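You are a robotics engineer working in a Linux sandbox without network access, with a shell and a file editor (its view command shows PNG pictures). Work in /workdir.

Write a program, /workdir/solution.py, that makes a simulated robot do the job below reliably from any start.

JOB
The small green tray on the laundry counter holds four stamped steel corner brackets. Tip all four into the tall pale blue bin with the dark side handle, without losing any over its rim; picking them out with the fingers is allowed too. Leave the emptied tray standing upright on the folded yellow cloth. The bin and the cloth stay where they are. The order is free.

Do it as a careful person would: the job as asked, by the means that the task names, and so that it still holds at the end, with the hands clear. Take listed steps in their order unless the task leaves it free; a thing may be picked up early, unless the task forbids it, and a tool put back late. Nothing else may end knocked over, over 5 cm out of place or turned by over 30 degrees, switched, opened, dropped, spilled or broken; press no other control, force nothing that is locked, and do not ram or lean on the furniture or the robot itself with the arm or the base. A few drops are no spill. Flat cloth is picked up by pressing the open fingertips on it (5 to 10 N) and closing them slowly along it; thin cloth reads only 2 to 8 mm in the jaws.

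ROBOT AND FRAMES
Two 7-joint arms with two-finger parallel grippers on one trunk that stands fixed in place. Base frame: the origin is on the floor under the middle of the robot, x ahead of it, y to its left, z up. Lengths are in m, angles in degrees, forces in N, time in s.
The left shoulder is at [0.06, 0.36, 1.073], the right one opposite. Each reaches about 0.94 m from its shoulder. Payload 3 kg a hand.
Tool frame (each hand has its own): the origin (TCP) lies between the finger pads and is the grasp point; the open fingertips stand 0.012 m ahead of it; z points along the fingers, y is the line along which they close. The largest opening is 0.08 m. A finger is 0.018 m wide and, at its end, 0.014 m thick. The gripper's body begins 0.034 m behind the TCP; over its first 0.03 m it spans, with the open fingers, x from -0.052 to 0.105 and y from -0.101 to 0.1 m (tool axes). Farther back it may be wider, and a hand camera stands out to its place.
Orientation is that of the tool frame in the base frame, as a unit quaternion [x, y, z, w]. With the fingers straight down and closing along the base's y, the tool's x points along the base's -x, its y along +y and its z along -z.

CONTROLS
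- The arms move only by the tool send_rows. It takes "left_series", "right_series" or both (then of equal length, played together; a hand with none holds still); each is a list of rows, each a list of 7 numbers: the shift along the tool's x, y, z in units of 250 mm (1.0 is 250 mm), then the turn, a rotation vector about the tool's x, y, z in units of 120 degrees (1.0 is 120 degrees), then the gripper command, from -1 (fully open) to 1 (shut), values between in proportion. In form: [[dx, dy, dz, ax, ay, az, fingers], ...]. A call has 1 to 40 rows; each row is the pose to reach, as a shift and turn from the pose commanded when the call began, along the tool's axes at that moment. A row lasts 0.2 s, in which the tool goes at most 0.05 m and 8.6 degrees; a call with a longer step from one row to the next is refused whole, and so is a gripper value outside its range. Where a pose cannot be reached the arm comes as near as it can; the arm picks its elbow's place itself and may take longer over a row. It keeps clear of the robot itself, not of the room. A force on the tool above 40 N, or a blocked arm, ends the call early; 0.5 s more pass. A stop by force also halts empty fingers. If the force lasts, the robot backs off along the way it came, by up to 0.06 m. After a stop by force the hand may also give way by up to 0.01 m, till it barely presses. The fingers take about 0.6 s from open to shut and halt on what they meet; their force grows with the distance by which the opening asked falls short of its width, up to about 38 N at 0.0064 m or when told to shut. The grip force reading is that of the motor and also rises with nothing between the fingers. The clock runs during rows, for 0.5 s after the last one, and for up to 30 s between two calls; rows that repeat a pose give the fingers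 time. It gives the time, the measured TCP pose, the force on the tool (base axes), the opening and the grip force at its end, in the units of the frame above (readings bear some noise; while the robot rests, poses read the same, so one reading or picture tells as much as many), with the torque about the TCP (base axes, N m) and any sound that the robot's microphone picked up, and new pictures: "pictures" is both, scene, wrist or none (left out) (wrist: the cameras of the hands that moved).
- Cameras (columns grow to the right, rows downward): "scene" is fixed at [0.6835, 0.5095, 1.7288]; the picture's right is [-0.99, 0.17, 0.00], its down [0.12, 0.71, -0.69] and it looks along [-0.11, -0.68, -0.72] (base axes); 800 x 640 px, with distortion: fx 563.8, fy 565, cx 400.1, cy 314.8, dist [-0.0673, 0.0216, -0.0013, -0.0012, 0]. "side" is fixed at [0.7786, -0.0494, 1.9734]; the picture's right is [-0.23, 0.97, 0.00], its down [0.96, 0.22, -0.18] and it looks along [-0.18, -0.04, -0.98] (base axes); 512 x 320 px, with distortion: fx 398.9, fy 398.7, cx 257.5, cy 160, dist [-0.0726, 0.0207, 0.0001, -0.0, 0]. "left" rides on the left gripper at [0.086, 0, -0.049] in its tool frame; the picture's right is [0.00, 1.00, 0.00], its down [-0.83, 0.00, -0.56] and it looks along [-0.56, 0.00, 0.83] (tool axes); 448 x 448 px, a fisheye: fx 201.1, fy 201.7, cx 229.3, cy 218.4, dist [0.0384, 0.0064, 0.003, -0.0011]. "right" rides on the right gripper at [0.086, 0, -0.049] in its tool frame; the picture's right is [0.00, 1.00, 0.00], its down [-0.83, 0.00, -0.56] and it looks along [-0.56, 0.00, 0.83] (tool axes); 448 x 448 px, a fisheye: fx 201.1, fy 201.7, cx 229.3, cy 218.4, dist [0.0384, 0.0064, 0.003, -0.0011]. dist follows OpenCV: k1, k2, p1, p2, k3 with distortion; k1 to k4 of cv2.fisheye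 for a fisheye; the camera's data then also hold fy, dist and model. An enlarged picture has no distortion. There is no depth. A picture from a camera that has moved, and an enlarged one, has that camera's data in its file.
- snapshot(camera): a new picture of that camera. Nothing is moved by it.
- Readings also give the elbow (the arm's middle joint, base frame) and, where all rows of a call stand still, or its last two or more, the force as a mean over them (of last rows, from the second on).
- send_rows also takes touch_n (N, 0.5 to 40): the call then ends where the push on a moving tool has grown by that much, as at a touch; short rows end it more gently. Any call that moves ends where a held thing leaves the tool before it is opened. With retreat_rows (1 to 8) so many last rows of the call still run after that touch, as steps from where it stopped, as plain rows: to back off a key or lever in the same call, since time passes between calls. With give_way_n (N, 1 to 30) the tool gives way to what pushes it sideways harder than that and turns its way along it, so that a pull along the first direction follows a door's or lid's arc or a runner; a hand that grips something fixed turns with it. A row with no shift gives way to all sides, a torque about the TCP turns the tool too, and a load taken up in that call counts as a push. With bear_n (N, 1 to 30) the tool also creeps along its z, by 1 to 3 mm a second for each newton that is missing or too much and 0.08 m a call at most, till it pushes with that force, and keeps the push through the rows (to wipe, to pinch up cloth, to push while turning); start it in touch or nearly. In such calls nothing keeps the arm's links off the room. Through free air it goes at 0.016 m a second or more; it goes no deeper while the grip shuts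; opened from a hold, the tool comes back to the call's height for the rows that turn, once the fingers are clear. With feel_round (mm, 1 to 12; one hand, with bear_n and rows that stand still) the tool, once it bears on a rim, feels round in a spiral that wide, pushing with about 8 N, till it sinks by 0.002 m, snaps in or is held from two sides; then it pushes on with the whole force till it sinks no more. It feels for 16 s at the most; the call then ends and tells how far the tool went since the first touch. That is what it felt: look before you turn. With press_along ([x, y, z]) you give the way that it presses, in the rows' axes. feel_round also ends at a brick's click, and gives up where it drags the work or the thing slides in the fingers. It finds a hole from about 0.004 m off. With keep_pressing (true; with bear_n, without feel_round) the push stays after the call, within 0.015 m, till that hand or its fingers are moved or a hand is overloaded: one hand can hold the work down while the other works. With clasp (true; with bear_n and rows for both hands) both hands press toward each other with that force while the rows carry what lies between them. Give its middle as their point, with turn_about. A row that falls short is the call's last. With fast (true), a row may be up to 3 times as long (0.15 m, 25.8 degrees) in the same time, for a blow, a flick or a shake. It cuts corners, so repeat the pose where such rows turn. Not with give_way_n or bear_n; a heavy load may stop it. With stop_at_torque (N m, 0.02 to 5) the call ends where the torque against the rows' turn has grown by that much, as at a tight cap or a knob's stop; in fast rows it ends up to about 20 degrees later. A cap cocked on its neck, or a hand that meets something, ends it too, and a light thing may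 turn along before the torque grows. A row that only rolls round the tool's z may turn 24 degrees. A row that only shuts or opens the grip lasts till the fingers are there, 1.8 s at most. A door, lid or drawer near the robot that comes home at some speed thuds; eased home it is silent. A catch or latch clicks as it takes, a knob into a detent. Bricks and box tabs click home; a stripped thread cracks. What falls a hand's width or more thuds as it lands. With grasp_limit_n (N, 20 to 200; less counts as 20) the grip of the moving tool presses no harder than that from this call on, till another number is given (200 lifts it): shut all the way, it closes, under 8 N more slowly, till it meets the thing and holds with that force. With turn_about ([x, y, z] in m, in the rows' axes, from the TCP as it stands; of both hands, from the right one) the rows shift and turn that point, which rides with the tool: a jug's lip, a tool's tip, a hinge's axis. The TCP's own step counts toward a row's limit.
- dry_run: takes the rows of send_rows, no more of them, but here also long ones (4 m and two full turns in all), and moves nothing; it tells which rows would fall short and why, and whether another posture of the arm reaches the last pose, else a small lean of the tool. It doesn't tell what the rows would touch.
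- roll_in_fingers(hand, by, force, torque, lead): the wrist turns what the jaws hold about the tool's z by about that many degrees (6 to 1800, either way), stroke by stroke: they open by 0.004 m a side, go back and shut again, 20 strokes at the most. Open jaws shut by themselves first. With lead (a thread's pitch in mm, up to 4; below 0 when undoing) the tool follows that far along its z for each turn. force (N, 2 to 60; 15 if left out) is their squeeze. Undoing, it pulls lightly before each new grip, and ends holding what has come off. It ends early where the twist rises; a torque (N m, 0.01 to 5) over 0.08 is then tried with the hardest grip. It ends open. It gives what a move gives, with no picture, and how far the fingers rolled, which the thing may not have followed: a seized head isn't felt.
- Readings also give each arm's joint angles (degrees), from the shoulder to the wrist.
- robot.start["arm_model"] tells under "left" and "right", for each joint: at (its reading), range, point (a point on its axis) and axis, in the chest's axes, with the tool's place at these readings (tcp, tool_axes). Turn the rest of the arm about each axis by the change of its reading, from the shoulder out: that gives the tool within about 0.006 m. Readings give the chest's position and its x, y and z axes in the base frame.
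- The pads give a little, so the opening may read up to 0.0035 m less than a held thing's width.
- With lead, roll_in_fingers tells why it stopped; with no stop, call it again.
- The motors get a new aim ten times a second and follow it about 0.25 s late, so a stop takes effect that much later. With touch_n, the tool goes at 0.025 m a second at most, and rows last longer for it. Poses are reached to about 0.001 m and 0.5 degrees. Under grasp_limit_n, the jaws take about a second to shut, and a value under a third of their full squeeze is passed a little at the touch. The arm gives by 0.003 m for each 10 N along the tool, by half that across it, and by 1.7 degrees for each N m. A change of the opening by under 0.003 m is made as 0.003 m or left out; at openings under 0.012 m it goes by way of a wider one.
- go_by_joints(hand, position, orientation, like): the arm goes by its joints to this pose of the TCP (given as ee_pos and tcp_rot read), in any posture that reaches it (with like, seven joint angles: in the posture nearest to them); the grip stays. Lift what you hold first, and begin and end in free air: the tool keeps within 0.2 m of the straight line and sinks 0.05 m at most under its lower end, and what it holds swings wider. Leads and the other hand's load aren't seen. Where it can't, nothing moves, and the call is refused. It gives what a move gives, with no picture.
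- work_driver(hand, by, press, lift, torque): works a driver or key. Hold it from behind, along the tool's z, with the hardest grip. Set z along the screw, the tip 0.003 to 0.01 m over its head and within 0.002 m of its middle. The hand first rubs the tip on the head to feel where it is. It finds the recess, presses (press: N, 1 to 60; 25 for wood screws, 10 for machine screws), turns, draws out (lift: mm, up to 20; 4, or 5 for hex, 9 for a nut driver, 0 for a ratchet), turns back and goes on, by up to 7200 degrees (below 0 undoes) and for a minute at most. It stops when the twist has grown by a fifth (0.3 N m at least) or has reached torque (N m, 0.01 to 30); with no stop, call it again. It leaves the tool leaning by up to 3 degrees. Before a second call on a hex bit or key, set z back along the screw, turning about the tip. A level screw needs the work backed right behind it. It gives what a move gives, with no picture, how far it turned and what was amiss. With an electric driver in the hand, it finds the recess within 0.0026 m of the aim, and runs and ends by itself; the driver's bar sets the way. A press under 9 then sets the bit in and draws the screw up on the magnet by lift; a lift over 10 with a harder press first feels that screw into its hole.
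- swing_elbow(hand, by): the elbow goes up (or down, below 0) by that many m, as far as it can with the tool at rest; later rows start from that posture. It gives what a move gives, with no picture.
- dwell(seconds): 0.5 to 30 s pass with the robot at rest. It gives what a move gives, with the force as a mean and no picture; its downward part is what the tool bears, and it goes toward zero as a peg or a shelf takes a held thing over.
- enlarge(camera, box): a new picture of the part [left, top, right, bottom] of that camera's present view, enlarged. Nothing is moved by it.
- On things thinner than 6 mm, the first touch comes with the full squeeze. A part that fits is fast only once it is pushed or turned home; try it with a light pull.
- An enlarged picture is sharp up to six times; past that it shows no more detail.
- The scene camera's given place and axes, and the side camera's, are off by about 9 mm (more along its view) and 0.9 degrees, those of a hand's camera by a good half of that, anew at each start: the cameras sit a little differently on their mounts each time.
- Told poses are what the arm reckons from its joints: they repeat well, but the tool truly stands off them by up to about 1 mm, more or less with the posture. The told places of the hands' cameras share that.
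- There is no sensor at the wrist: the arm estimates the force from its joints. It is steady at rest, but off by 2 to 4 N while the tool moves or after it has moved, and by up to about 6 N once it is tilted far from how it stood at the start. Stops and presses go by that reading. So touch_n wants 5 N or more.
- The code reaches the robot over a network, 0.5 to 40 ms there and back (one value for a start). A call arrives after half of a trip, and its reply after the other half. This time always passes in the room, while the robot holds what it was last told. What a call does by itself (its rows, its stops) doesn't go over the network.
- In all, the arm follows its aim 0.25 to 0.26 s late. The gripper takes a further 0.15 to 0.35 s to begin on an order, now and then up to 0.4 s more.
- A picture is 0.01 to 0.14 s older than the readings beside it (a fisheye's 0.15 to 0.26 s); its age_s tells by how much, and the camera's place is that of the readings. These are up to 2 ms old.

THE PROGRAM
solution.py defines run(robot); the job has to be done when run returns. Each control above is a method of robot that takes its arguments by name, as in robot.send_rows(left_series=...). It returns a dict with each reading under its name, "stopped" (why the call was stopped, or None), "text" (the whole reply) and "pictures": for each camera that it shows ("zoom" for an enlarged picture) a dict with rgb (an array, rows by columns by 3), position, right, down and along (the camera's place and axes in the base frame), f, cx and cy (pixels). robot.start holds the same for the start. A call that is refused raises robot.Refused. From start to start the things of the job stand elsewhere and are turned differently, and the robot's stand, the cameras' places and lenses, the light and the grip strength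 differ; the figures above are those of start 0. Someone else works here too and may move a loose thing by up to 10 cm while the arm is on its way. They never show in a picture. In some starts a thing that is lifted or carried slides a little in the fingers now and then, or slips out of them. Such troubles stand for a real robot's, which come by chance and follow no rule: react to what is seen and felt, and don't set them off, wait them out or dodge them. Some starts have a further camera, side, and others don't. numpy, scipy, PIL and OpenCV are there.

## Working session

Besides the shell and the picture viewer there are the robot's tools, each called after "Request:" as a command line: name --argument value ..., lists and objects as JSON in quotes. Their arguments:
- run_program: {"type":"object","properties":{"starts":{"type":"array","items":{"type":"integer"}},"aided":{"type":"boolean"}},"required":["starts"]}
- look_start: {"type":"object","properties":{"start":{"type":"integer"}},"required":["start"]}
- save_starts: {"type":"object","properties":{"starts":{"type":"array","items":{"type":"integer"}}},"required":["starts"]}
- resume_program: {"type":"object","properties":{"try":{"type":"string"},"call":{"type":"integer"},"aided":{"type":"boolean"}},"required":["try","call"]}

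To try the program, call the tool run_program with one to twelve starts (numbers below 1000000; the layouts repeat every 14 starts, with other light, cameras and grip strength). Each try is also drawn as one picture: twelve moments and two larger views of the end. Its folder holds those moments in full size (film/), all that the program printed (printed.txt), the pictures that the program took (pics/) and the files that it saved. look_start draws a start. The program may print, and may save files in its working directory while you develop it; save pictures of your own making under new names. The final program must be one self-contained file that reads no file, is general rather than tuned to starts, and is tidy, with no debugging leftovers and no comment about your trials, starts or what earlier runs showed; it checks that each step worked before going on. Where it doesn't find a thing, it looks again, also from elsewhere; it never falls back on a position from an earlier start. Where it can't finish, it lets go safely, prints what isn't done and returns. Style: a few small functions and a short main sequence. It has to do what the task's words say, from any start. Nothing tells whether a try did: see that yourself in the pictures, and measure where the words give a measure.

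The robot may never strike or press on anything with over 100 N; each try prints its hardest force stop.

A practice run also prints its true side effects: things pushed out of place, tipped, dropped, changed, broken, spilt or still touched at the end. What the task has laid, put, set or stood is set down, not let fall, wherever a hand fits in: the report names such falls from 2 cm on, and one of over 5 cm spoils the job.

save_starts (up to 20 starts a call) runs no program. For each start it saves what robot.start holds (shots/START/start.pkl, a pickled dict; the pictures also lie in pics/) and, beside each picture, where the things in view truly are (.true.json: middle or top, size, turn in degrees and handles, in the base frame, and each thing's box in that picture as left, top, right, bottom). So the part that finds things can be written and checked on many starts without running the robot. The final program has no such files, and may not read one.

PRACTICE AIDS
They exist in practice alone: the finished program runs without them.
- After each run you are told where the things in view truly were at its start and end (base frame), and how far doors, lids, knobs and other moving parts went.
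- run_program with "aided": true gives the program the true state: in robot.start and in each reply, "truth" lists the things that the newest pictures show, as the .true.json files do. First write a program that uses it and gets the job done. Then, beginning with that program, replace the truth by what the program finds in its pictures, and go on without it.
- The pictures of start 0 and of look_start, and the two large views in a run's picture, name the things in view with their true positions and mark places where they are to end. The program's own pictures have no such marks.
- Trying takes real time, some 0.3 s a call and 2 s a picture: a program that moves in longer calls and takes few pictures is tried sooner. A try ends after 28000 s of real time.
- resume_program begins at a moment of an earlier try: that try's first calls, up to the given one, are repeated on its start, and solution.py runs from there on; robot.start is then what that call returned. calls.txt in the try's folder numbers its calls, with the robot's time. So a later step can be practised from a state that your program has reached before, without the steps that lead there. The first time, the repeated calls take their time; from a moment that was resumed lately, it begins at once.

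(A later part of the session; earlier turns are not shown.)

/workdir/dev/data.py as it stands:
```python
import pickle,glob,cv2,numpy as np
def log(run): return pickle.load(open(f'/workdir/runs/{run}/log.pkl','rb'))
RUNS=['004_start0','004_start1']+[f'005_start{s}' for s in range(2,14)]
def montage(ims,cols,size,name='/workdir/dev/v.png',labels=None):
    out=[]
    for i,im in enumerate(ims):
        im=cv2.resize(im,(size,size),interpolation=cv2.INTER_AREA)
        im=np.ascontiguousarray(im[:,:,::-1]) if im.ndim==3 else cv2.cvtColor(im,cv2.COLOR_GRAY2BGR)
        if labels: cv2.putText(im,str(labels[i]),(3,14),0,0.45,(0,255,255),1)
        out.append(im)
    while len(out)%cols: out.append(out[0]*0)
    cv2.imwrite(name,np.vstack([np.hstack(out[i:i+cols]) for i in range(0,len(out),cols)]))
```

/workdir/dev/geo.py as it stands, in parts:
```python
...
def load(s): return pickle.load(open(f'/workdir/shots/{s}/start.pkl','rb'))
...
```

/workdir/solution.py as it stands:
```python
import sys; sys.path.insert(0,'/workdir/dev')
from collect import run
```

View /workdir/dev/v.png

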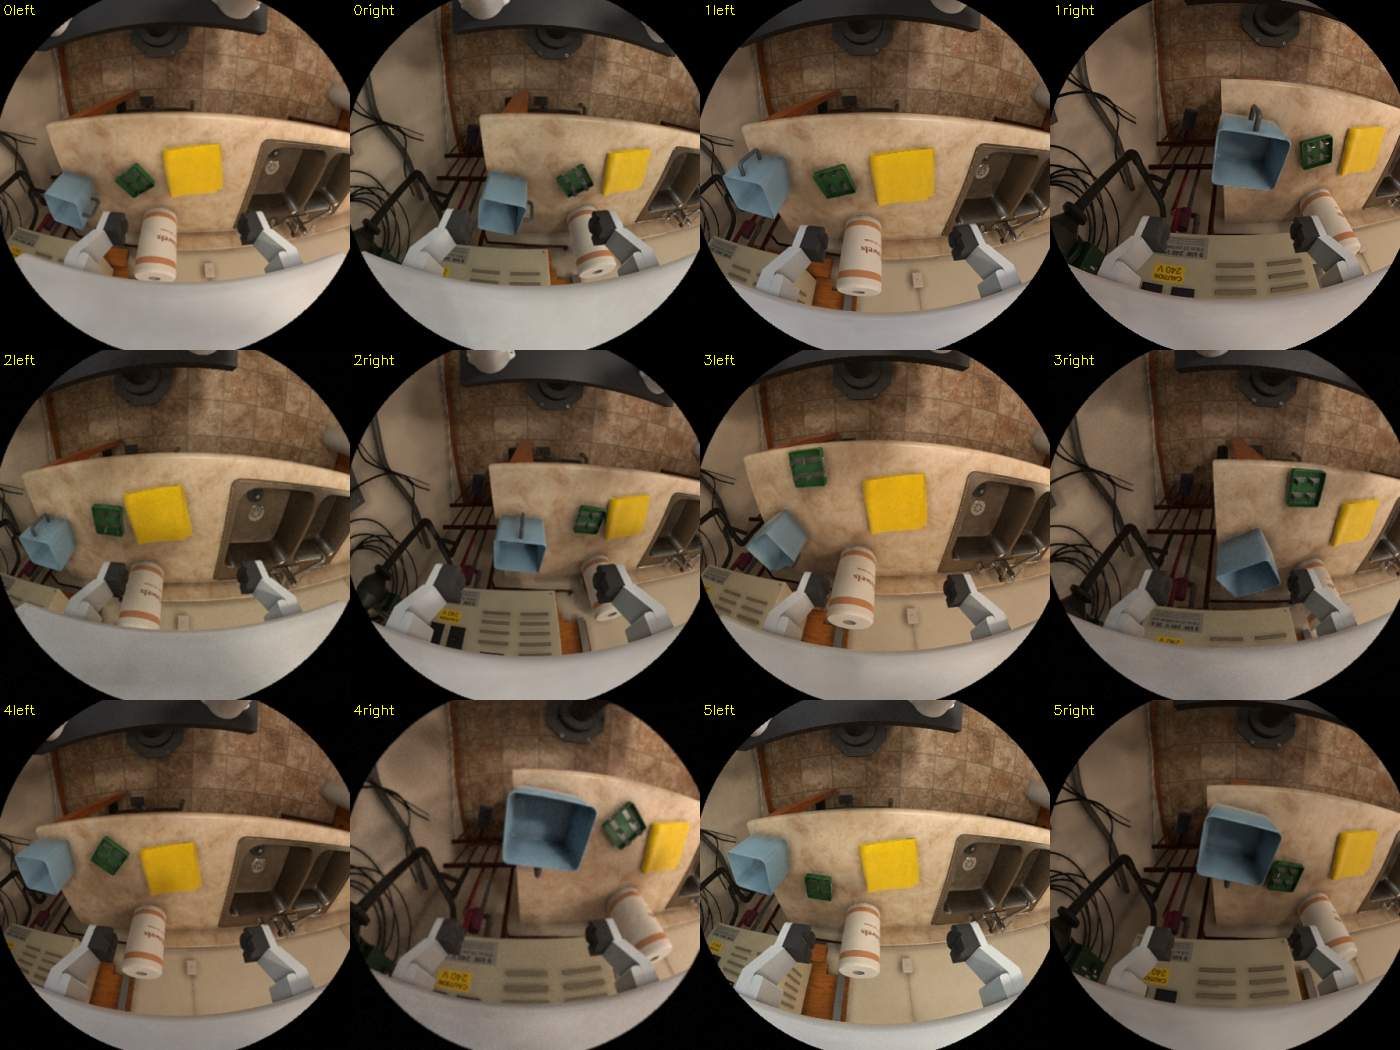

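```bash
cd /workdir/dev; cat > lay.py <<'E'
import json,glob,numpy as np,pickle
def truth(s):
    T=[]
    for f in sorted(glob.glob(f'/workdir/shots/{s}/pics/*.true.json')):
        for t in json.load(open(f))['things']:
            k=(t['name'],tuple(t.get('centre',t.get('top'))))
            if k not in [(u['name'],tuple(u.get('centre',u.get('top')))) for u in T]: T.append(t)
    return T
def get(tr,name,key='centre'): return [t for t in tr if t['name']==name and key in t]
if __name__=='__main__':
  for s in range(14):
    T=truth(s); t=get(T,'ready tray')[0]; b=get(T,'dehumidifier tank','top')[0]; c=get(T,'microfibre cloth')[0]
    print(s,'tray',t['centre'][:2],t['yaw'],'bin',b['top'][:2],b['yaw'],'cloth',c['centre'][:2],'br',[x['yaw'] for x in get(T,'corner bracket')],set(x['name'] for x in T)-{'ready tray','dehumidifier tank','microfibre cloth','corner bracket'})
E
python lay.py; cat mv.py | head -80; ls ../runs/005_start6; cat ../runs/005_start6/printed.txt | head -40
```

```text
0 tray [0.733, -0.011] -55.0 bin [0.79, -0.289] 165.0 cloth [0.692, 0.212] br [-145.0, -145.0, -145.0, -145.0] {'first element switch'}
1 tray [0.706, -0.021] 108.0 bin [0.67, -0.28] -99.0 cloth [0.692, 0.212] br [18.0, 18.0, 18.0, 18.0] {'second element switch', 'pump speed dial', 'first element switch', 'loop shut-off valve', 'boiler temperature dial'}
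2 tray [0.702, 0.026] -8.0 bin [0.763, -0.253] -98.0 cloth [0.692, 0.212] br [-98.0, -98.0, -98.0, -97.0] {'first element switch'}
3 tray [0.558, -0.071] -179.0 bin [0.811, -0.243] 118.0 cloth [0.692, 0.212] br [91.0, 91.0, 91.0, 91.0] {'second element switch', 'boiler temperature dial', 'first element switch'}
4 tray [0.628, -0.065] -43.0 bin [0.616, -0.322] 81.0 cloth [0.692, 0.162] br [-133.0, -133.0, -133.0, -133.0] {'second element switch', 'boiler temperature dial', 'pump speed dial', 'first element switch'}
5 tray [0.791, -0.083] 171.0 bin [0.627, -0.269] 77.0 cloth [0.692, 0.212] br [81.0, 81.0, 81.0, 81.0] {'second element switch', 'boiler temperature dial', 'pump speed dial', 'first element switch'}
6 tray [0.791, 0.021] 102.0 bin [0.667, -0.254] 141.0 cloth [0.692, 0.212] br [12.0, 12.0, 12.0, 12.0] {'second element switch', 'boiler temperature dial', 'first element switch'}
7 tray [0.596, -0.23] -108.0 bin [0.79, -0.268] -172.0 cloth [0.692, 0.162] br [162.0, 162.0, 162.0, 162.0] {'second element switch', 'boiler temperature dial', 'first element switch'}
8 tray [0.61, 0.009] -31.0 bin [0.689, -0.218] 0.0 cloth [0.692, 0.212] br [-121.0, -121.0, -121.0, -121.0] {'first element switch'}
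9 tray [0.766, -0.091] 171.0 bin [0.582, -0.278] -175.0 cloth [0.692, 0.162] br [81.0, 81.0, 81.0, 81.0] {'second element switch', 'boiler temperature dial', 'pump speed dial', 'first element switch'}
10 tray [0.69, -0.065] 168.0 bin [0.587, -0.304] -159.0 cloth [0.692, 0.162] br [78.0, 78.0, 78.0, 78.0] {'second element switch', 'boiler temperature dial', 'first element switch'}
11 tray [0.595, -0.023] 112.0 bin [0.797, -0.217] -176.0 cloth [0.692, 0.212] br [22.0, 22.0, 22.0, 22.0] {'second element switch', 'first element switch'}
12 tray [0.6, 0.014] -56.0 bin [0.688, -0.284] -89.0 cloth [0.692, 0.212] br [-146.0, -146.0, -146.0, -146.0] {'first element switch'}
13 tray [0.596, -0.016] 102.0 bin [0.804, -0.217] -50.0 cloth [0.692, 0.212] br [12.0, 12.0, 12.0, 12.0] {'boiler temperature dial', 'first element switch'}
import numpy as np
from scipy.spatial.transform import Rotation as Rot
DOWN=Rot.from_quat([0,1,0,0])
def orient(yaw,lean=(0,0)):
    return Rot.from_rotvec(np.radians([lean[1],-lean[0],0]))*Rot.from_euler('z',yaw,degrees=True)*DOWN
class M:
    def __init__(s,robot): s.robot=robot; s.r=robot.start
    def go(s,arm,p,R,w=0.08,**kw):
        p0=np.array(s.r[arm+'_ee_pos']);R0=Rot.from_quat(s.r[arm+'_tcp_rot'])
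        d=R0.inv().apply(np.array(p)-p0); rv=(R0.inv()*R).as_rotvec(degrees=True)
        n=int(max(np.linalg.norm(d)/0.04,np.linalg.norm(rv)/7.5))+2
        rows=[list(d*k/n/.25)+list(rv*k/n/120)+[1-w/0.04] for k in range(1,n+1)]
        s.r=s.robot.send_rows(**{arm+'_series':rows},**kw)
        if s.r['stopped'] or 'reach' in s.r['text']: print(s.r['text'])
        return s.r
calls.txt
film
film.png
log.pkl
out.txt
pics
printed.txt
solution.py
```

```bash
cd /workdir/runs; cat 005_start6/solution.py; cat 005_start6/out.txt; cat 005_start5/out.txt; cat 005_start9/out.txt; cat 006_start20/out.txt
```

```text
import sys; sys.path.insert(0,'/workdir/dev')
import pickle, itertools
from mv import *
from geo import project
SH={'right':np.array([.06,-.36,1.073]),'left':np.array([.06,.36,1.073])}
def stretch(arm,p,R):
    z=R.apply([0,0,1]); w=np.array(p)-.207*z; d=SH[arm]-w; u=d-d@z*z; u/=np.linalg.norm(u)
    return np.linalg.norm(w+.088*u-SH[arm])
class A(M):
    def __init__(s,robot):
        M.__init__(s,robot); s.pose={a:np.r_[s.r[a+'_ee_pos'],0,0,0] for a in SH}; s.log=[]
    def to(s,arm,targets,w,speed=0.04,**kw):
        p0=np.array(s.r[arm+'_ee_pos']);R0=Rot.from_quat(s.r[arm+'_tcp_rot'])
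        a=np.r_[p0,s.pose[arm][3:]]; rows=[]
        for b in targets:
            b=np.array(b,float); n=int(max(np.linalg.norm(b[:3]-a[:3])/speed,(abs(b[3]-a[3])+np.linalg.norm(b[4:]-a[4:]))/7.5))+1
            for k in range(1,n+1):
                q=a+(b-a)*k/n
                rows.append(list(R0.inv().apply(q[:3]-p0)/.25)+list((R0.inv()*orient(q[3],q[4:])).as_rotvec(degrees=True)/120)+[1-w/.04])
            a=b
        s.r=s.robot.send_rows(**{arm+'_series':rows},**kw); s.pose[arm]=a
        extra=[l for l in s.r['text'].split('\n') if not l.startswith(('left_','right_','chest','time','right joints','left joints'))]
        if extra or s.r['stopped']: print('  !',s.r['time_s'],s.r['stopped'],extra,s.r[arm+'_ee_pos'],s.r[arm+'_gripper_width'])
        return s.r
    def zoom(s,arm,P,rad,tag):
        st=s.robot.start['pictures'][arm]
        R0=Rot.from_quat(s.robot.start[arm+'_tcp_rot']);R=Rot.from_quat(s.r[arm+'_tcp_rot'])
        loc=R.inv().apply(np.array(P)-s.r[arm+'_ee_pos']); Q=R0.apply(loc)+s.robot.start[arm+'_ee_pos']
        u=project(st,Q); h=int(np.clip(rad/np.linalg.norm(Q-st['position'])*201,37,150))
        u=np.clip(u,h,448-h).astype(int)
        z=s.robot.enlarge(camera=arm,box=[int(u[0]-h),int(u[1]-h),int(u[0]+h),int(u[1]+h)])
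        s.log.append(dict(tag=tag,arm=arm,pic=z['pictures']['zoom'],truth=z.get('truth'),p=s.r[arm+'_ee_pos'],q=s.r[arm+'_tcp_rot'],w=s.r[arm+'_gripper_width']))
        return z.get('truth')
def get(tr,name,key='centre'): return [t for t in tr if t['name']==name and key in t]
def wrap(a,lo): return (a-lo)%360+lo
def view(P,dy,back=0.10,z=1.13):
    return [min(P[0]-back,0.68),P[1]+dy,z,0,0,0]
def run(robot):
    sys.stdout=open("out.txt","w",buffering=1)
    m=A(robot)
    try: job(m,robot)
    except Exception:
        import traceback; traceback.print_exc(file=sys.stdout)
    finally: pickle.dump(m.log,open('log.pkl','wb'))
def job(m,robot):
    tr=robot.start['truth']
    m.to('left',[[0.40,0.42,1.3,0,0,0]],0.08)
    tray=np.array(get(tr,'ready tray')[0]['centre'])
    last=None
    for k in range(6):
        m.to('right',[view(tray,-0.05)],0.032)
        if k==0: m.zoom('right',m.r['right_ee_pos'],0.04,'fingers')
        tr=m.zoom('right',tray,0.11,'tray')
        if not get(tr,'ready tray'): tr=robot.snapshot(camera='right')['truth']
        t2=np.array(get(tr,'ready tray')[0]['centre'])
        if np.linalg.norm(t2-tray)>0.003: print('tray moved',tray,t2)
        tray=t2
        if k in(0,2):
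            m.to('right',[view(tray,0.05)],0.032); tr=m.zoom('right',tray,0.11,'tray')
        b=get(tr,'dehumidifier tank','top')[0]; bin_=np.array(b['top'])
        br=[t for t in get(tr,'corner bracket') if np.linalg.norm((t['centre']-bin_)[:2])>0.1 and t['tilt']<10]
        print(k,[(t['centre'],t['yaw'],t['tilt']) for t in get(tr,'corner bracket')],bin_)
        best=None
        for t in br:
            a=np.radians(t['yaw']); e=np.array([np.cos(a),np.sin(a),0]); p=t['centre']-0.019*e; p[2]=0.958
            for flip,l,l2 in itertools.product((0,180),(0,10,-10,20,-20),(0,8,-8)):
                yaw=wrap(t['yaw']+flip,-70); lean=l*e[:2]+l2*np.array([-e[1],e[0]])
                if yaw>200: continue
                R=orient(yaw,lean)
                if stretch('right',p+[0,0,.05],R)>0.708: continue
                w=p-0.22*R.apply([0,0,1]); cam=p+R.apply([0.09,0,-0.05])
                if w[0]>0.76 and w[1]<-0.05: continue
                cost=abs(yaw-20)/10+abs(l)+2*abs(l2)+50*(np.linalg.norm((cam-bin_)[:2])<0.15)
                if best is None or cost<best[0]: best=(cost,np.r_[p,yaw,lean])
        if best is None: break
        g=best[1]; up=np.array([0,0,1,0,0,0]); print('grasp',g.round(3))
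        high=np.r_[m.pose['right'][:3],g[3:]]
        m.to('right',[high,g+0.05*up],0.032)
        tr=m.zoom('right',g[:3],0.06,'pre')
        t2=np.array(get(tr,'ready tray')[0]['centre']) if get(tr,'ready tray') else tray+1
        if np.linalg.norm(t2-tray)>0.003:
            print('tray moved late',tray,t2); m.to('right',[high],0.032); continue
        r=m.to('right',[g],0.032,touch_n=8)
        r=m.to('right',[g],0.0)
        print('grip',r['right_gripper_width'],r['right_finger_force'],r['right_force'])
        high[2]=1.14
        drop=np.r_[min(bin_[0],0.785),bin_[1],1.115,0,20 if bin_[0]>0.72 else 0,0]
        lost=False
        for tg in ([g+0.05*up,high],[drop+0.025*up]):
            r=m.to('right',tg,0.0)
            if r['stopped'] or r['right_gripper_width']<0.005: lost=True;break
        if lost:
            print('lost',get(robot.snapshot(camera='scene')['truth'],'corner bracket')); m.pose['right']=np.r_[r['right_ee_pos'],g[3:]]
            m.to('right',[high],0.032)
            for t in get(m.r['truth'],'corner bracket'):
                if np.linalg.norm((t['centre']-bin_)[:2])>0.1 and t['tilt']>10 and t['centre'][2]>0.9:
                    for dy in (-0.06,0.06): m.to('right',[view(t['centre'],dy)],0.032); m.zoom('right',t['centre'],0.08,'loose')
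            continue
        tr=m.zoom('right',bin_+[0,0,0.14],0.16,'bin')
        b2=np.array(get(tr,'dehumidifier tank','top')[0]['top'])
        if np.linalg.norm(b2-bin_)>0.003: print('bin moved',bin_,b2)
        r=m.to('right',[drop],0.0); print('at drop',r['right_gripper_width'])
        r=m.to('right',[drop,drop,drop],0.04)
        m.to('right',[drop+0.025*up],0.032)
    m.to('right',[[0.45,-0.4,1.25,0,0,0]],0.08)
    m.to('left',[[0.52,0.12,1.15,0,0,0]],0.04)
    m.zoom('left',m.r['left_ee_pos'],0.04,'fingers')
    tr=m.zoom('left',tray,0.11,'tray'); t=get(tr,'ready tray')[0]
    tr=m.zoom('left',[.69,.2,.93],0.2,'cloth'); c=np.array(get(tr,'microfibre cloth')[0]['centre'])
    best=None
    for k,flip in itertools.product(range(4),(0,180)):
        a=np.radians(t['yaw']+90*k); e=np.array([np.cos(a),np.sin(a),0]); h=(0.0585,0.0535)[k%2]
        p=t['centre']+h*e; p[2]=0.941; yaw=wrap(t['yaw']+90*k+90+flip,-180)
        if yaw>60: continue
        cost=stretch('left',p+[0,0,.05],orient(yaw))+abs(yaw+20)/3000
        if best is None or cost<best[0]: best=(cost,np.r_[p,yaw,0,0],h*e)
    _,g,off=best; up=np.array([0,0,1,0,0,0]); print('tray grasp',best)
    m.to('left',[np.r_[m.pose['left'][:3],g[3:]],g+0.05*up],0.04)
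    tr=m.zoom('left',t['centre'],0.11,'pre')
    m.to('left',[g],0.04,touch_n=8); r=m.to('left',[g],0.0); print('grip',r['left_gripper_width'],r['left_finger_force'],r['left_force'])
    e=np.r_[(c+off)[:2],0.941+0.037,g[3:]]
    r=m.to('left',[g+0.037*up,e],0.0,speed=0.025); print('carried',r['left_gripper_width'],r['left_force'])
    tr=m.zoom('left',c,0.15,'held'); print(get(tr,'ready tray'))
    r=m.to('left',[e-0.033*up],0.0,touch_n=5); print('down',r['left_ee_pos'],r['left_force'],r['left_ft_torque'])
    e[:3]=r['left_ee_pos']
    m.to('left',[e,e,e],0.03); m.to('left',[e+0.08*up,[0.52,0.2,1.15,0,0,0]],0.03)
    tr=m.zoom('left',c,0.2,'end'); print(get(tr,'ready tray'))
0 [([0.821, 0.001, 0.944], 12.0, 0), ([0.81, 0.05, 0.944], 12.0, 0), ([0.772, -0.009, 0.944], 12.0, 0), ([0.761, 0.04, 0.944], 12.0, 0)] [ 0.667 -0.254  0.924]
grasp [ 0.753 -0.013  0.958 12.     0.     0.   ]
grip 0.0161 44.4 [1.2, 0.4, -1.1]
at drop 0.0161
  ! 18.7 None ['heard: thud'] [0.6675, -0.2534, 1.115] 0.04
tray moved [0.791 0.021 0.932] [0.79  0.016 0.932]
1 [([0.82, -0.003, 0.944], 12.0, 0), ([0.81, 0.046, 0.944], 12.0, 0), ([0.687, -0.252, 0.944], 0.0, 0), ([0.761, 0.036, 0.944], 12.0, 0)] [ 0.667 -0.254  0.924]
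grasp [ 0.742  0.032  0.958 12.     9.781  2.079]
grip 0.0152 44.1 [2.0, 2.2, -1.9]
at drop 0.0152
  ! 35.0 None ['heard: thud'] [0.667, -0.2545, 1.1147] 0.0403
2 [([0.82, -0.003, 0.944], 12.0, 0), ([0.81, 0.046, 0.944], 12.0, 0), ([0.688, -0.252, 0.944], 1.0, 0), ([0.742, -0.24, 0.932], 33.0, 90)] [ 0.667 -0.254  0.924]
grasp [ 8.0100e-01 -7.0000e-03  9.5800e-01  1.2000e+01  1.9563e+01  4.1580e+00]
grip 0.0161 44.2 [1.6, 1.4, -2.4]
  ! 49.4 stopped in row 4 (right hand): the held thing left the tool; the commanded pose is now the measured one ['stopped in row 4 (right hand): the held thing left the tool; the commanded pose is now the measured one'] [0.7565, 0.0192, 1.0566] 0.0
lost [{'name': 'corner bracket', 'centre': [0.762, 0.02, 0.932], 'size': [0.04, 0.016, 0.04], 'yaw': 98.0, 'tilt': 90, 'foot_top_z': [0.924, 0.94]}, {'name': 'corner bracket', 'centre': [0.81, 0.046, 0.944], 'size': [0.04, 0.016, 0.04], 'yaw': 12.0, 'tilt': 0, 'foot_top_z': [0.924, 0.964]}, {'name': 'corner bracket', 'centre': [0.688, -0.252, 0.944], 'size': [0.04, 0.016, 0.04], 'yaw': 1.0, 'tilt': 0, 'foot_top_z': [0.924, 0.964]}, {'name': 'corner bracket', 'centre': [0.742, -0.24, 0.932], 'size': [0.04, 0.016, 0.04], 'yaw': 33.0, 'tilt': 90, 'foot_top_z': [0.924, 0.94]}]
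3 [([0.762, 0.02, 0.932], 98.0, 90), ([0.81, 0.046, 0.944], 12.0, 0), ([0.688, -0.252, 0.944], 1.0, 0), ([0.742, -0.24, 0.932], 33.0, 90)] [ 0.667 -0.254  0.924]
grasp [ 0.791  0.042  0.958 12.    19.563  4.158]
grip 0.0152 44.4 [1.6, 2.2, -0.7]
at drop 0.0152
  ! 66.9 None ['heard: thud'] [0.6673, -0.2537, 1.1152] 0.0403
4 [([0.763, 0.019, 0.932], 98.0, 90), ([0.689, -0.255, 0.944], 31.0, 90), ([0.668, -0.261, 0.944], -37.0, 0), ([0.744, -0.24, 0.932], 30.0, 90)] [ 0.667 -0.254  0.924]
tray grasp (np.float64(0.7082590578422101), array([ 0.77883717,  0.07222163,  0.941     , 12.        ,  0.        ,
        0.        ]), array([-0.01216283,  0.05722163,  0.        ]))
  ! 81.4 stopped in row 2 (left hand): the force on the tool changed by as much as was asked; the commanded pose now lies on the row's line, as far along as the tool got ["stopped in row 2 (left hand): the force on the tool changed by as much as was asked; the commanded pose now lies on the row's line, as far along as the tool got"] [0.7796, 0.0733, 0.9514] 0.04
grip 0.0026 43.9 [1.2, 0.4, 3.1]
carried 0.0026 [0.9, -1.0, -0.5]
[{'name': 'ready tray', 'centre': [0.692, 0.212, 0.965], 'size': [0.12, 0.11, 0.025], 'yaw': 102.0, 'tilt': 1, 'foot_top_z': [0.952, 0.978]}]
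  ! 86.9 stopped in row 1 (left hand): the force on the tool changed by as much as was asked; the commanded pose now lies on the row's line, as far along as the tool got ["stopped in row 1 (left hand): the force on the tool changed by as much as was asked; the commanded pose now lies on the row's line, as far along as the tool got"] [0.6808, 0.2697, 0.9628] 0.0026
down [0.6808, 0.2697, 0.9628] [0.8, -1.3, 1.4] [0.01, 0.21, 0.06]
[{'name': 'ready tray', 'centre': [0.693, 0.212, 0.953], 'size': [0.12, 0.11, 0.025], 'yaw': 102.0, 'tilt': 1, 'foot_top_z': [0.94, 0.967]}]
0 [([0.82, -0.063, 0.944], 81.0, 0), ([0.77, -0.055, 0.944], 81.0, 0), ([0.812, -0.112, 0.944], 81.0, 0), ([0.762, -0.104, 0.944], 81.0, 0)] [ 0.627 -0.269  0.924]
grasp [ 7.670e-01 -7.400e-02  9.580e-01  8.100e+01  7.902e+00 -1.251e+00]
grip 0.0161 41.9 [-3.6, -0.2, 1.5]
at drop 0.0161
  ! 19.6 None ['heard: thud'] [0.6272, -0.269, 1.1153] 0.0399
1 [([0.82, -0.063, 0.944], 81.0, 0), ([0.65, -0.265, 0.944], -5.0, 0), ([0.812, -0.112, 0.944], 81.0, 0), ([0.762, -0.104, 0.944], 81.0, 0)] [ 0.627 -0.269  0.924]
grasp [ 0.759 -0.123  0.958 81.     0.     0.   ]
  ! 25.9 stopped in row 15 (right hand): the force on the tool passed its limit at 118 N (the readings are from after the stop); the commanded pose is now the measured one ['stops so far: 1, the hardest at 118 N', 'stopped in row 15 (right hand): the force on the tool passed its limit at 118 N (the readings are from after the stop); the commanded pose is now the measured one'] [0.745, -0.123, 1.0308] 0.0318
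  ! 26.8 stopped in row 1 (right hand): the force on the tool changed by as much as was asked; the commanded pose now lies on the row's line, as far along as the tool got ['stops so far: 1, the hardest at 118 N', "stopped in row 1 (right hand): the force on the tool changed by as much as was asked; the commanded pose now lies on the row's line, as far along as the tool got"] [0.7446, -0.1226, 1.0292] 0.0318
  ! 27.6 stopped in row 2 (right hand): the force on the tool passed its limit at 40 N (the readings are from after the stop); the commanded pose is now the measured one ['stops so far: 2, the hardest at 118 N', 'stopped in row 2 (right hand): the force on the tool passed its limit at 40 N (the readings are from after the stop); the commanded pose is now the measured one'] [0.7461, -0.1222, 1.0252] 0.0038
grip 0.0038 4.8 [-0.9, 0.3, -1.6]
  ! 29.2 None ['stops so far: 2, the hardest at 118 N'] [0.6798, -0.1338, 1.1401] 0.0
lost [{'name': 'corner bracket', 'centre': [0.82, -0.063, 0.944], 'size': [0.04, 0.016, 0.04], 'yaw': 81.0, 'tilt': 0, 'foot_top_z': [0.924, 0.964]}, {'name': 'corner bracket', 'centre': [0.65, -0.265, 0.944], 'size': [0.04, 0.016, 0.04], 'yaw': -5.0, 'tilt': 0, 'foot_top_z': [0.924, 0.964]}, {'name': 'corner bracket', 'centre': [0.812, -0.112, 0.944], 'size': [0.04, 0.016, 0.04], 'yaw': 81.0, 'tilt': 0, 'foot_top_z': [0.924, 0.964]}, {'name': 'corner bracket', 'centre': [0.762, -0.104, 0.944], 'size': [0.04, 0.016, 0.04], 'yaw': 81.0, 'tilt': 0, 'foot_top_z': [0.924, 0.964]}]
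  ! 30.4 None ['stops so far: 2, the hardest at 118 N'] [0.6794, -0.1327, 1.1399] 0.0318
  ! 33.2 None ['stops so far: 2, the hardest at 118 N'] [0.6806, -0.1333, 1.1305] 0.0318
  ! 34.3 None ['stops so far: 2, the hardest at 118 N'] [0.6798, -0.0326, 1.129] 0.0318
2 [([0.82, -0.063, 0.944], 81.0, 0), ([0.65, -0.265, 0.944], -5.0, 0), ([0.812, -0.112, 0.944], 81.0, 0), ([0.762, -0.104, 0.944], 81.0, 0)] [ 0.627 -0.269  0.924]
grasp [ 0.759 -0.123  0.958 81.     0.     0.   ]
  ! 38.2 None ['stops so far: 2, the hardest at 118 N'] [0.7591, -0.1228, 1.0079] 0.0318
  ! 40.7 None ['stops so far: 2, the hardest at 118 N'] [0.7593, -0.1226, 0.9579] 0.0318
  ! 42.0 None ['stops so far: 2, the hardest at 118 N'] [0.7593, -0.1225, 0.9581] 0.0161
grip 0.0161 41.9 [-1.3, -1.2, 2.0]
  ! 43.9 None ['stops so far: 2, the hardest at 118 N'] [0.6787, -0.034, 1.14] 0.0161
  ! 46.6 None ['stops so far: 2, the hardest at 118 N'] [0.6261, -0.2684, 1.1404] 0.0161
  ! 47.4 None ['stops so far: 2, the hardest at 118 N'] [0.6275, -0.2685, 1.1157] 0.0161
at drop 0.0161
  ! 48.5 None ['heard: thud, thud', 'stops so far: 2, the hardest at 118 N'] [0.6268, -0.2692, 1.1145] 0.0399
  ! 49.7 None ['stops so far: 2, the hardest at 118 N'] [0.6269, -0.2691, 1.1399] 0.0318
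  ! 51.0 None ['stops so far: 2, the hardest at 118 N'] [0.6805, -0.1331, 1.1303] 0.0318
3 [([0.82, -0.063, 0.944], 81.0, 0), ([0.646, -0.264, 0.944], -13.0, 0), ([0.812, -0.112, 0.944], 81.0, 0), ([0.632, -0.306, 0.932], -115.0, 90)] [ 0.627 -0.269  0.924]
  ! 53.6 None ['stops so far: 2, the hardest at 118 N'] [0.4496, -0.4009, 1.2489] 0.0801
  ! 55.9 None ['stops so far: 2, the hardest at 118 N'] [0.5192, 0.1193, 1.1503] 0.0399
tray grasp (np.float64(0.7501148311531428), array([ 7.33220232e-01, -7.38485838e-02,  9.41000000e-01, -9.90000000e+01,
        0.00000000e+00,  0.00000000e+00]), array([-0.05777977,  0.00915142,  0.        ]))
  ! 61.2 None ['left hand out of reach, approached as far as the arm can: row 23 (row 23: the arm is stretched; short by 0.006 m and 0.0 degrees)', 'stops so far: 2, the hardest at 118 N'] [0.7297, -0.0695, 0.9944] 0.0399
  ! 63.9 None ['stops so far: 2, the hardest at 118 N'] [0.7337, -0.0745, 0.9404] 0.0399
  ! 65.1 None ['stops so far: 2, the hardest at 118 N'] [0.7327, -0.0736, 0.9417] 0.0024
grip 0.0024 41.9 [0.8, 0.4, -0.7]
  ! 69.3 None ['stops so far: 2, the hardest at 118 N'] [0.6325, 0.2209, 0.9769] 0.0024
carried 0.0024 [1.2, -2.3, -5.0]
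[{'name': 'ready tray', 'centre': [0.69, 0.212, 0.967], 'size': [0.12, 0.11, 0.025], 'yaw': 171.0, 'tilt': 1, 'foot_top_z': [0.954, 0.981]}]
  ! 70.9 stopped in row 1 (left hand): the force on the tool changed by as much as was asked; the commanded pose now lies on the row's line, as far along as the tool got ['stops so far: 2, the hardest at 118 N', "stopped in row 1 (left hand): the force on the tool changed by as much as was asked; the commanded pose now lies on the row's line, as far along as the tool got"] [0.6344, 0.2209, 0.962] 0.0024
down [0.6344, 0.2209, 0.962] [1.3, -0.9, -2.0] [0.11, 0.25, 0.02]
  ! 72.0 None ['stops so far: 2, the hardest at 118 N'] [0.6344, 0.2208, 0.9608] 0.0297
  ! 75.9 None ['stops so far: 2, the hardest at 118 N'] [0.5211, 0.2004, 1.1508] 0.0297
[{'name': 'ready tray', 'centre': [0.692, 0.211, 0.953], 'size': [0.12, 0.11, 0.025], 'yaw': 171.0, 'tilt': 1, 'foot_top_z': [0.94, 0.967]}]
0 [([0.795, -0.071, 0.944], 81.0, 0), ([0.745, -0.063, 0.944], 81.0, 0), ([0.787, -0.12, 0.944], 81.0, 0), ([0.737, -0.112, 0.944], 81.0, 0)] [ 0.582 -0.278  0.924]
grasp [ 0.742 -0.082  0.958 81.     0.     0.   ]
grip 0.016 38.0 [-0.1, 0.2, 2.6]
at drop 0.016
  ! 21.4 None ['heard: thud'] [0.5824, -0.2783, 1.1149] 0.0399
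1 [([0.795, -0.071, 0.944], 81.0, 0), ([0.604, -0.279, 0.944], 1.0, 0), ([0.787, -0.12, 0.944], 81.0, 0), ([0.737, -0.112, 0.944], 81.0, 0)] [ 0.582 -0.278  0.924]
grasp [ 0.734 -0.131  0.958 81.    -1.564 -9.877]
grip 0.016 37.9 [0.9, 0.4, 3.6]
at drop 0.016
2 [([0.795, -0.071, 0.944], 81.0, 0), ([0.602, -0.281, 0.944], 0.0, 0), ([0.787, -0.12, 0.944], 81.0, 0), ([0.624, -0.25, 0.932], -29.0, 90)] [ 0.582 -0.278  0.924]
grasp [ 0.784 -0.139  0.958 81.     7.902 -1.251]
grip 0.0155 38.0 [1.3, 0.4, 4.2]
at drop 0.0155
  ! 59.4 None ['heard: thud, thud'] [0.5822, -0.2775, 1.1154] 0.0405
3 [([0.795, -0.072, 0.944], 81.0, 0), ([0.601, -0.281, 0.944], -2.0, 0), ([0.618, -0.236, 0.926], 153.0, 135), ([0.624, -0.25, 0.932], -29.0, 90)] [ 0.582 -0.278  0.924]
grasp [ 0.792 -0.091  0.958 81.     9.466  8.625]
grip 0.0162 37.7 [-0.8, 2.0, 1.3]
at drop 0.0162
  ! 77.5 None ['heard: thud'] [0.5822, -0.2784, 1.1154] 0.0401
4 [([0.638, -0.301, 0.932], 13.0, 90), ([0.602, -0.251, 0.932], -3.0, 90), ([0.616, -0.234, 0.926], 156.0, 135), ([0.63, -0.241, 0.932], -9.0, 90)] [ 0.582 -0.278  0.924]
tray grasp (np.float64(0.7350587968889324), array([ 7.08220232e-01, -8.38485838e-02,  9.41000000e-01, -9.90000000e+01,
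        0.00000000e+00,  0.00000000e+00]), array([-0.05777977,  0.00915142,  0.        ]))
  ! 92.5 stopped in row 2 (left hand): the force on the tool changed by as much as was asked; the commanded pose now lies on the row's line, as far along as the tool got ["stopped in row 2 (left hand): the force on the tool changed by as much as was asked; the commanded pose now lies on the row's line, as far along as the tool got"] [0.7087, -0.0845, 0.9574] 0.0399
grip 0.0 29.5 [4.4, -1.5, 20.2]
carried 0.0 [0.0, -1.5, -0.2]
[{'name': 'ready tray', 'centre': [0.65, -0.088, 0.932], 'size': [0.12, 0.11, 0.025], 'yaw': 171.0, 'tilt': 0, 'foot_top_z': [0.92, 0.945]}]
  ! 98.4 stopped in row 1 (left hand): the force on the tool changed by as much as was asked; the commanded pose now lies on the row's line, as far along as the tool got ["stopped in row 1 (left hand): the force on the tool changed by as much as was asked; the commanded pose now lies on the row's line, as far along as the tool got"] [0.6351, 0.1714, 0.9484] 0.0
down [0.6351, 0.1714, 0.9484] [-0.8, 0.6, 2.6] [-0.2, 0.02, -0.01]
[{'name': 'ready tray', 'centre': [0.65, -0.088, 0.932], 'size': [0.12, 0.11, 0.025], 'yaw': 171.0, 'tilt': 0, 'foot_top_z': [0.92, 0.945]}]
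tray [  0.73   0.04   1.14 -13.24  11.68  -2.75] 50.7 46.0
tray [7.500e-01 1.000e-02 1.140e+00 1.376e+01 1.166e+01 2.860e+00] 21.3 16.0
tray [ 7.400e-01 -2.000e-02  1.160e+00  4.076e+01  1.818e+01  1.567e+01] -9.6 -16.0
cloth [ 0.67  0.1   1.15 -8.93 11.85 -1.86] 56.0 49.0
cloth [ 0.69  0.1   1.15 18.07 11.41  3.72] 27.8 20.0
cloth [ 0.68  0.08  1.15 63.07  5.44 10.7 ] -17.9 -29.0
```

```bash
cd /workdir/dev; cat > t5.py <<'E'
from data import *
for r in RUNS:
    prev={}
    for i,e in enumerate(log(r)):
        for t in e['truth'] or []:
            if t['name'] in('ready tray','microfibre cloth','dehumidifier tank'):
                k=(t['name'],'centre' in t); p=np.array(t.get('centre',t.get('top')))
                if k in prev and np.linalg.norm((p-prev[k])[:2])>0.012: print(r,i,e['tag'],e['arm'],k,prev[k],p,e['p'])
                prev[k]=p
E
python t5.py; cat ../runs/005_start9/calls.txt | tail -22
```

```text
004_start0 19 held left ('ready tray', True) [ 0.733 -0.011  0.932] [0.692 0.211 0.969] [0.6591, 0.2594, 0.9772]
004_start1 20 held left ('ready tray', True) [ 0.706 -0.021  0.932] [0.693 0.213 0.965] [0.674, 0.2678, 0.9782]
005_start2 24 held left ('ready tray', True) [0.702 0.026 0.932] [0.691 0.211 0.968] [0.6329, 0.2202, 0.9767]
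005_start3 20 held left ('ready tray', True) [ 0.558 -0.071  0.932] [0.693 0.213 0.963] [0.691, 0.2661, 0.9786]
005_start4 20 held left ('ready tray', True) [ 0.628 -0.065  0.932] [0.672 0.099 0.954] [0.6467, 0.1919, 0.979]
005_start5 16 held left ('ready tray', True) [ 0.791 -0.083  0.932] [0.69  0.212 0.967] [0.6325, 0.2209, 0.9769]
005_start6 21 held left ('ready tray', True) [0.791 0.015 0.932] [0.692 0.212 0.965] [0.6797, 0.2693, 0.9761]
005_start7 20 held left ('ready tray', True) [ 0.596 -0.23   0.932] [0.693 0.161 0.971] [0.7112, 0.2166, 0.9793]
005_start8 25 held left ('ready tray', True) [0.611 0.01  0.932] [0.691 0.211 0.97 ] [0.6414, 0.2416, 0.9789]
005_start9 19 pre left ('ready tray', True) [ 0.766 -0.093  0.932] [ 0.705 -0.093  0.932] [0.7084, -0.0836, 0.9925]
005_start9 20 held left ('ready tray', True) [ 0.705 -0.093  0.932] [ 0.65  -0.088  0.932] [0.6331, 0.1723, 0.9666]
005_start10 20 held left ('ready tray', True) [ 0.69  -0.065  0.932] [0.692 0.16  0.969] [0.6356, 0.1737, 0.9784]
005_start11 20 held left ('ready tray', True) [ 0.595 -0.023  0.932] [0.692 0.212 0.964] [0.6703, 0.2661, 0.9792]
005_start12 22 end left ('microfibre cloth', True) [0.692 0.212 0.931] [0.706 0.24  0.931] [0.5201, 0.1992, 1.1484]
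005_start13 23 held left ('ready tray', True) [ 0.596 -0.015  0.932] [0.613 0.037 0.932] [0.623, 0.1304, 0.9775]
005_start13 24 end left ('microfibre cloth', True) [0.692 0.212 0.931] [0.705 0.246 0.931] [0.5199, 0.1995, 1.1474]
50 75.6 s send_rows
51 75.6 s enlarge
52 76.4 s send_rows
53 77.5 s send_rows
54 78.8 s send_rows
55 80.1 s send_rows
56 80.2 s enlarge
57 82.5 s send_rows
58 84.8 s send_rows
59 84.9 s enlarge
60 84.9 s enlarge
61 85.0 s enlarge
62 90.0 s send_rows
63 90.0 s enlarge
64 92.5 s send_rows
65 93.7 s send_rows
66 96.7 s send_rows
67 96.7 s enlarge
68 98.4 s send_rows
69 99.6 s send_rows
70 103.3 s send_rows
71 103.3 s enlarge
```

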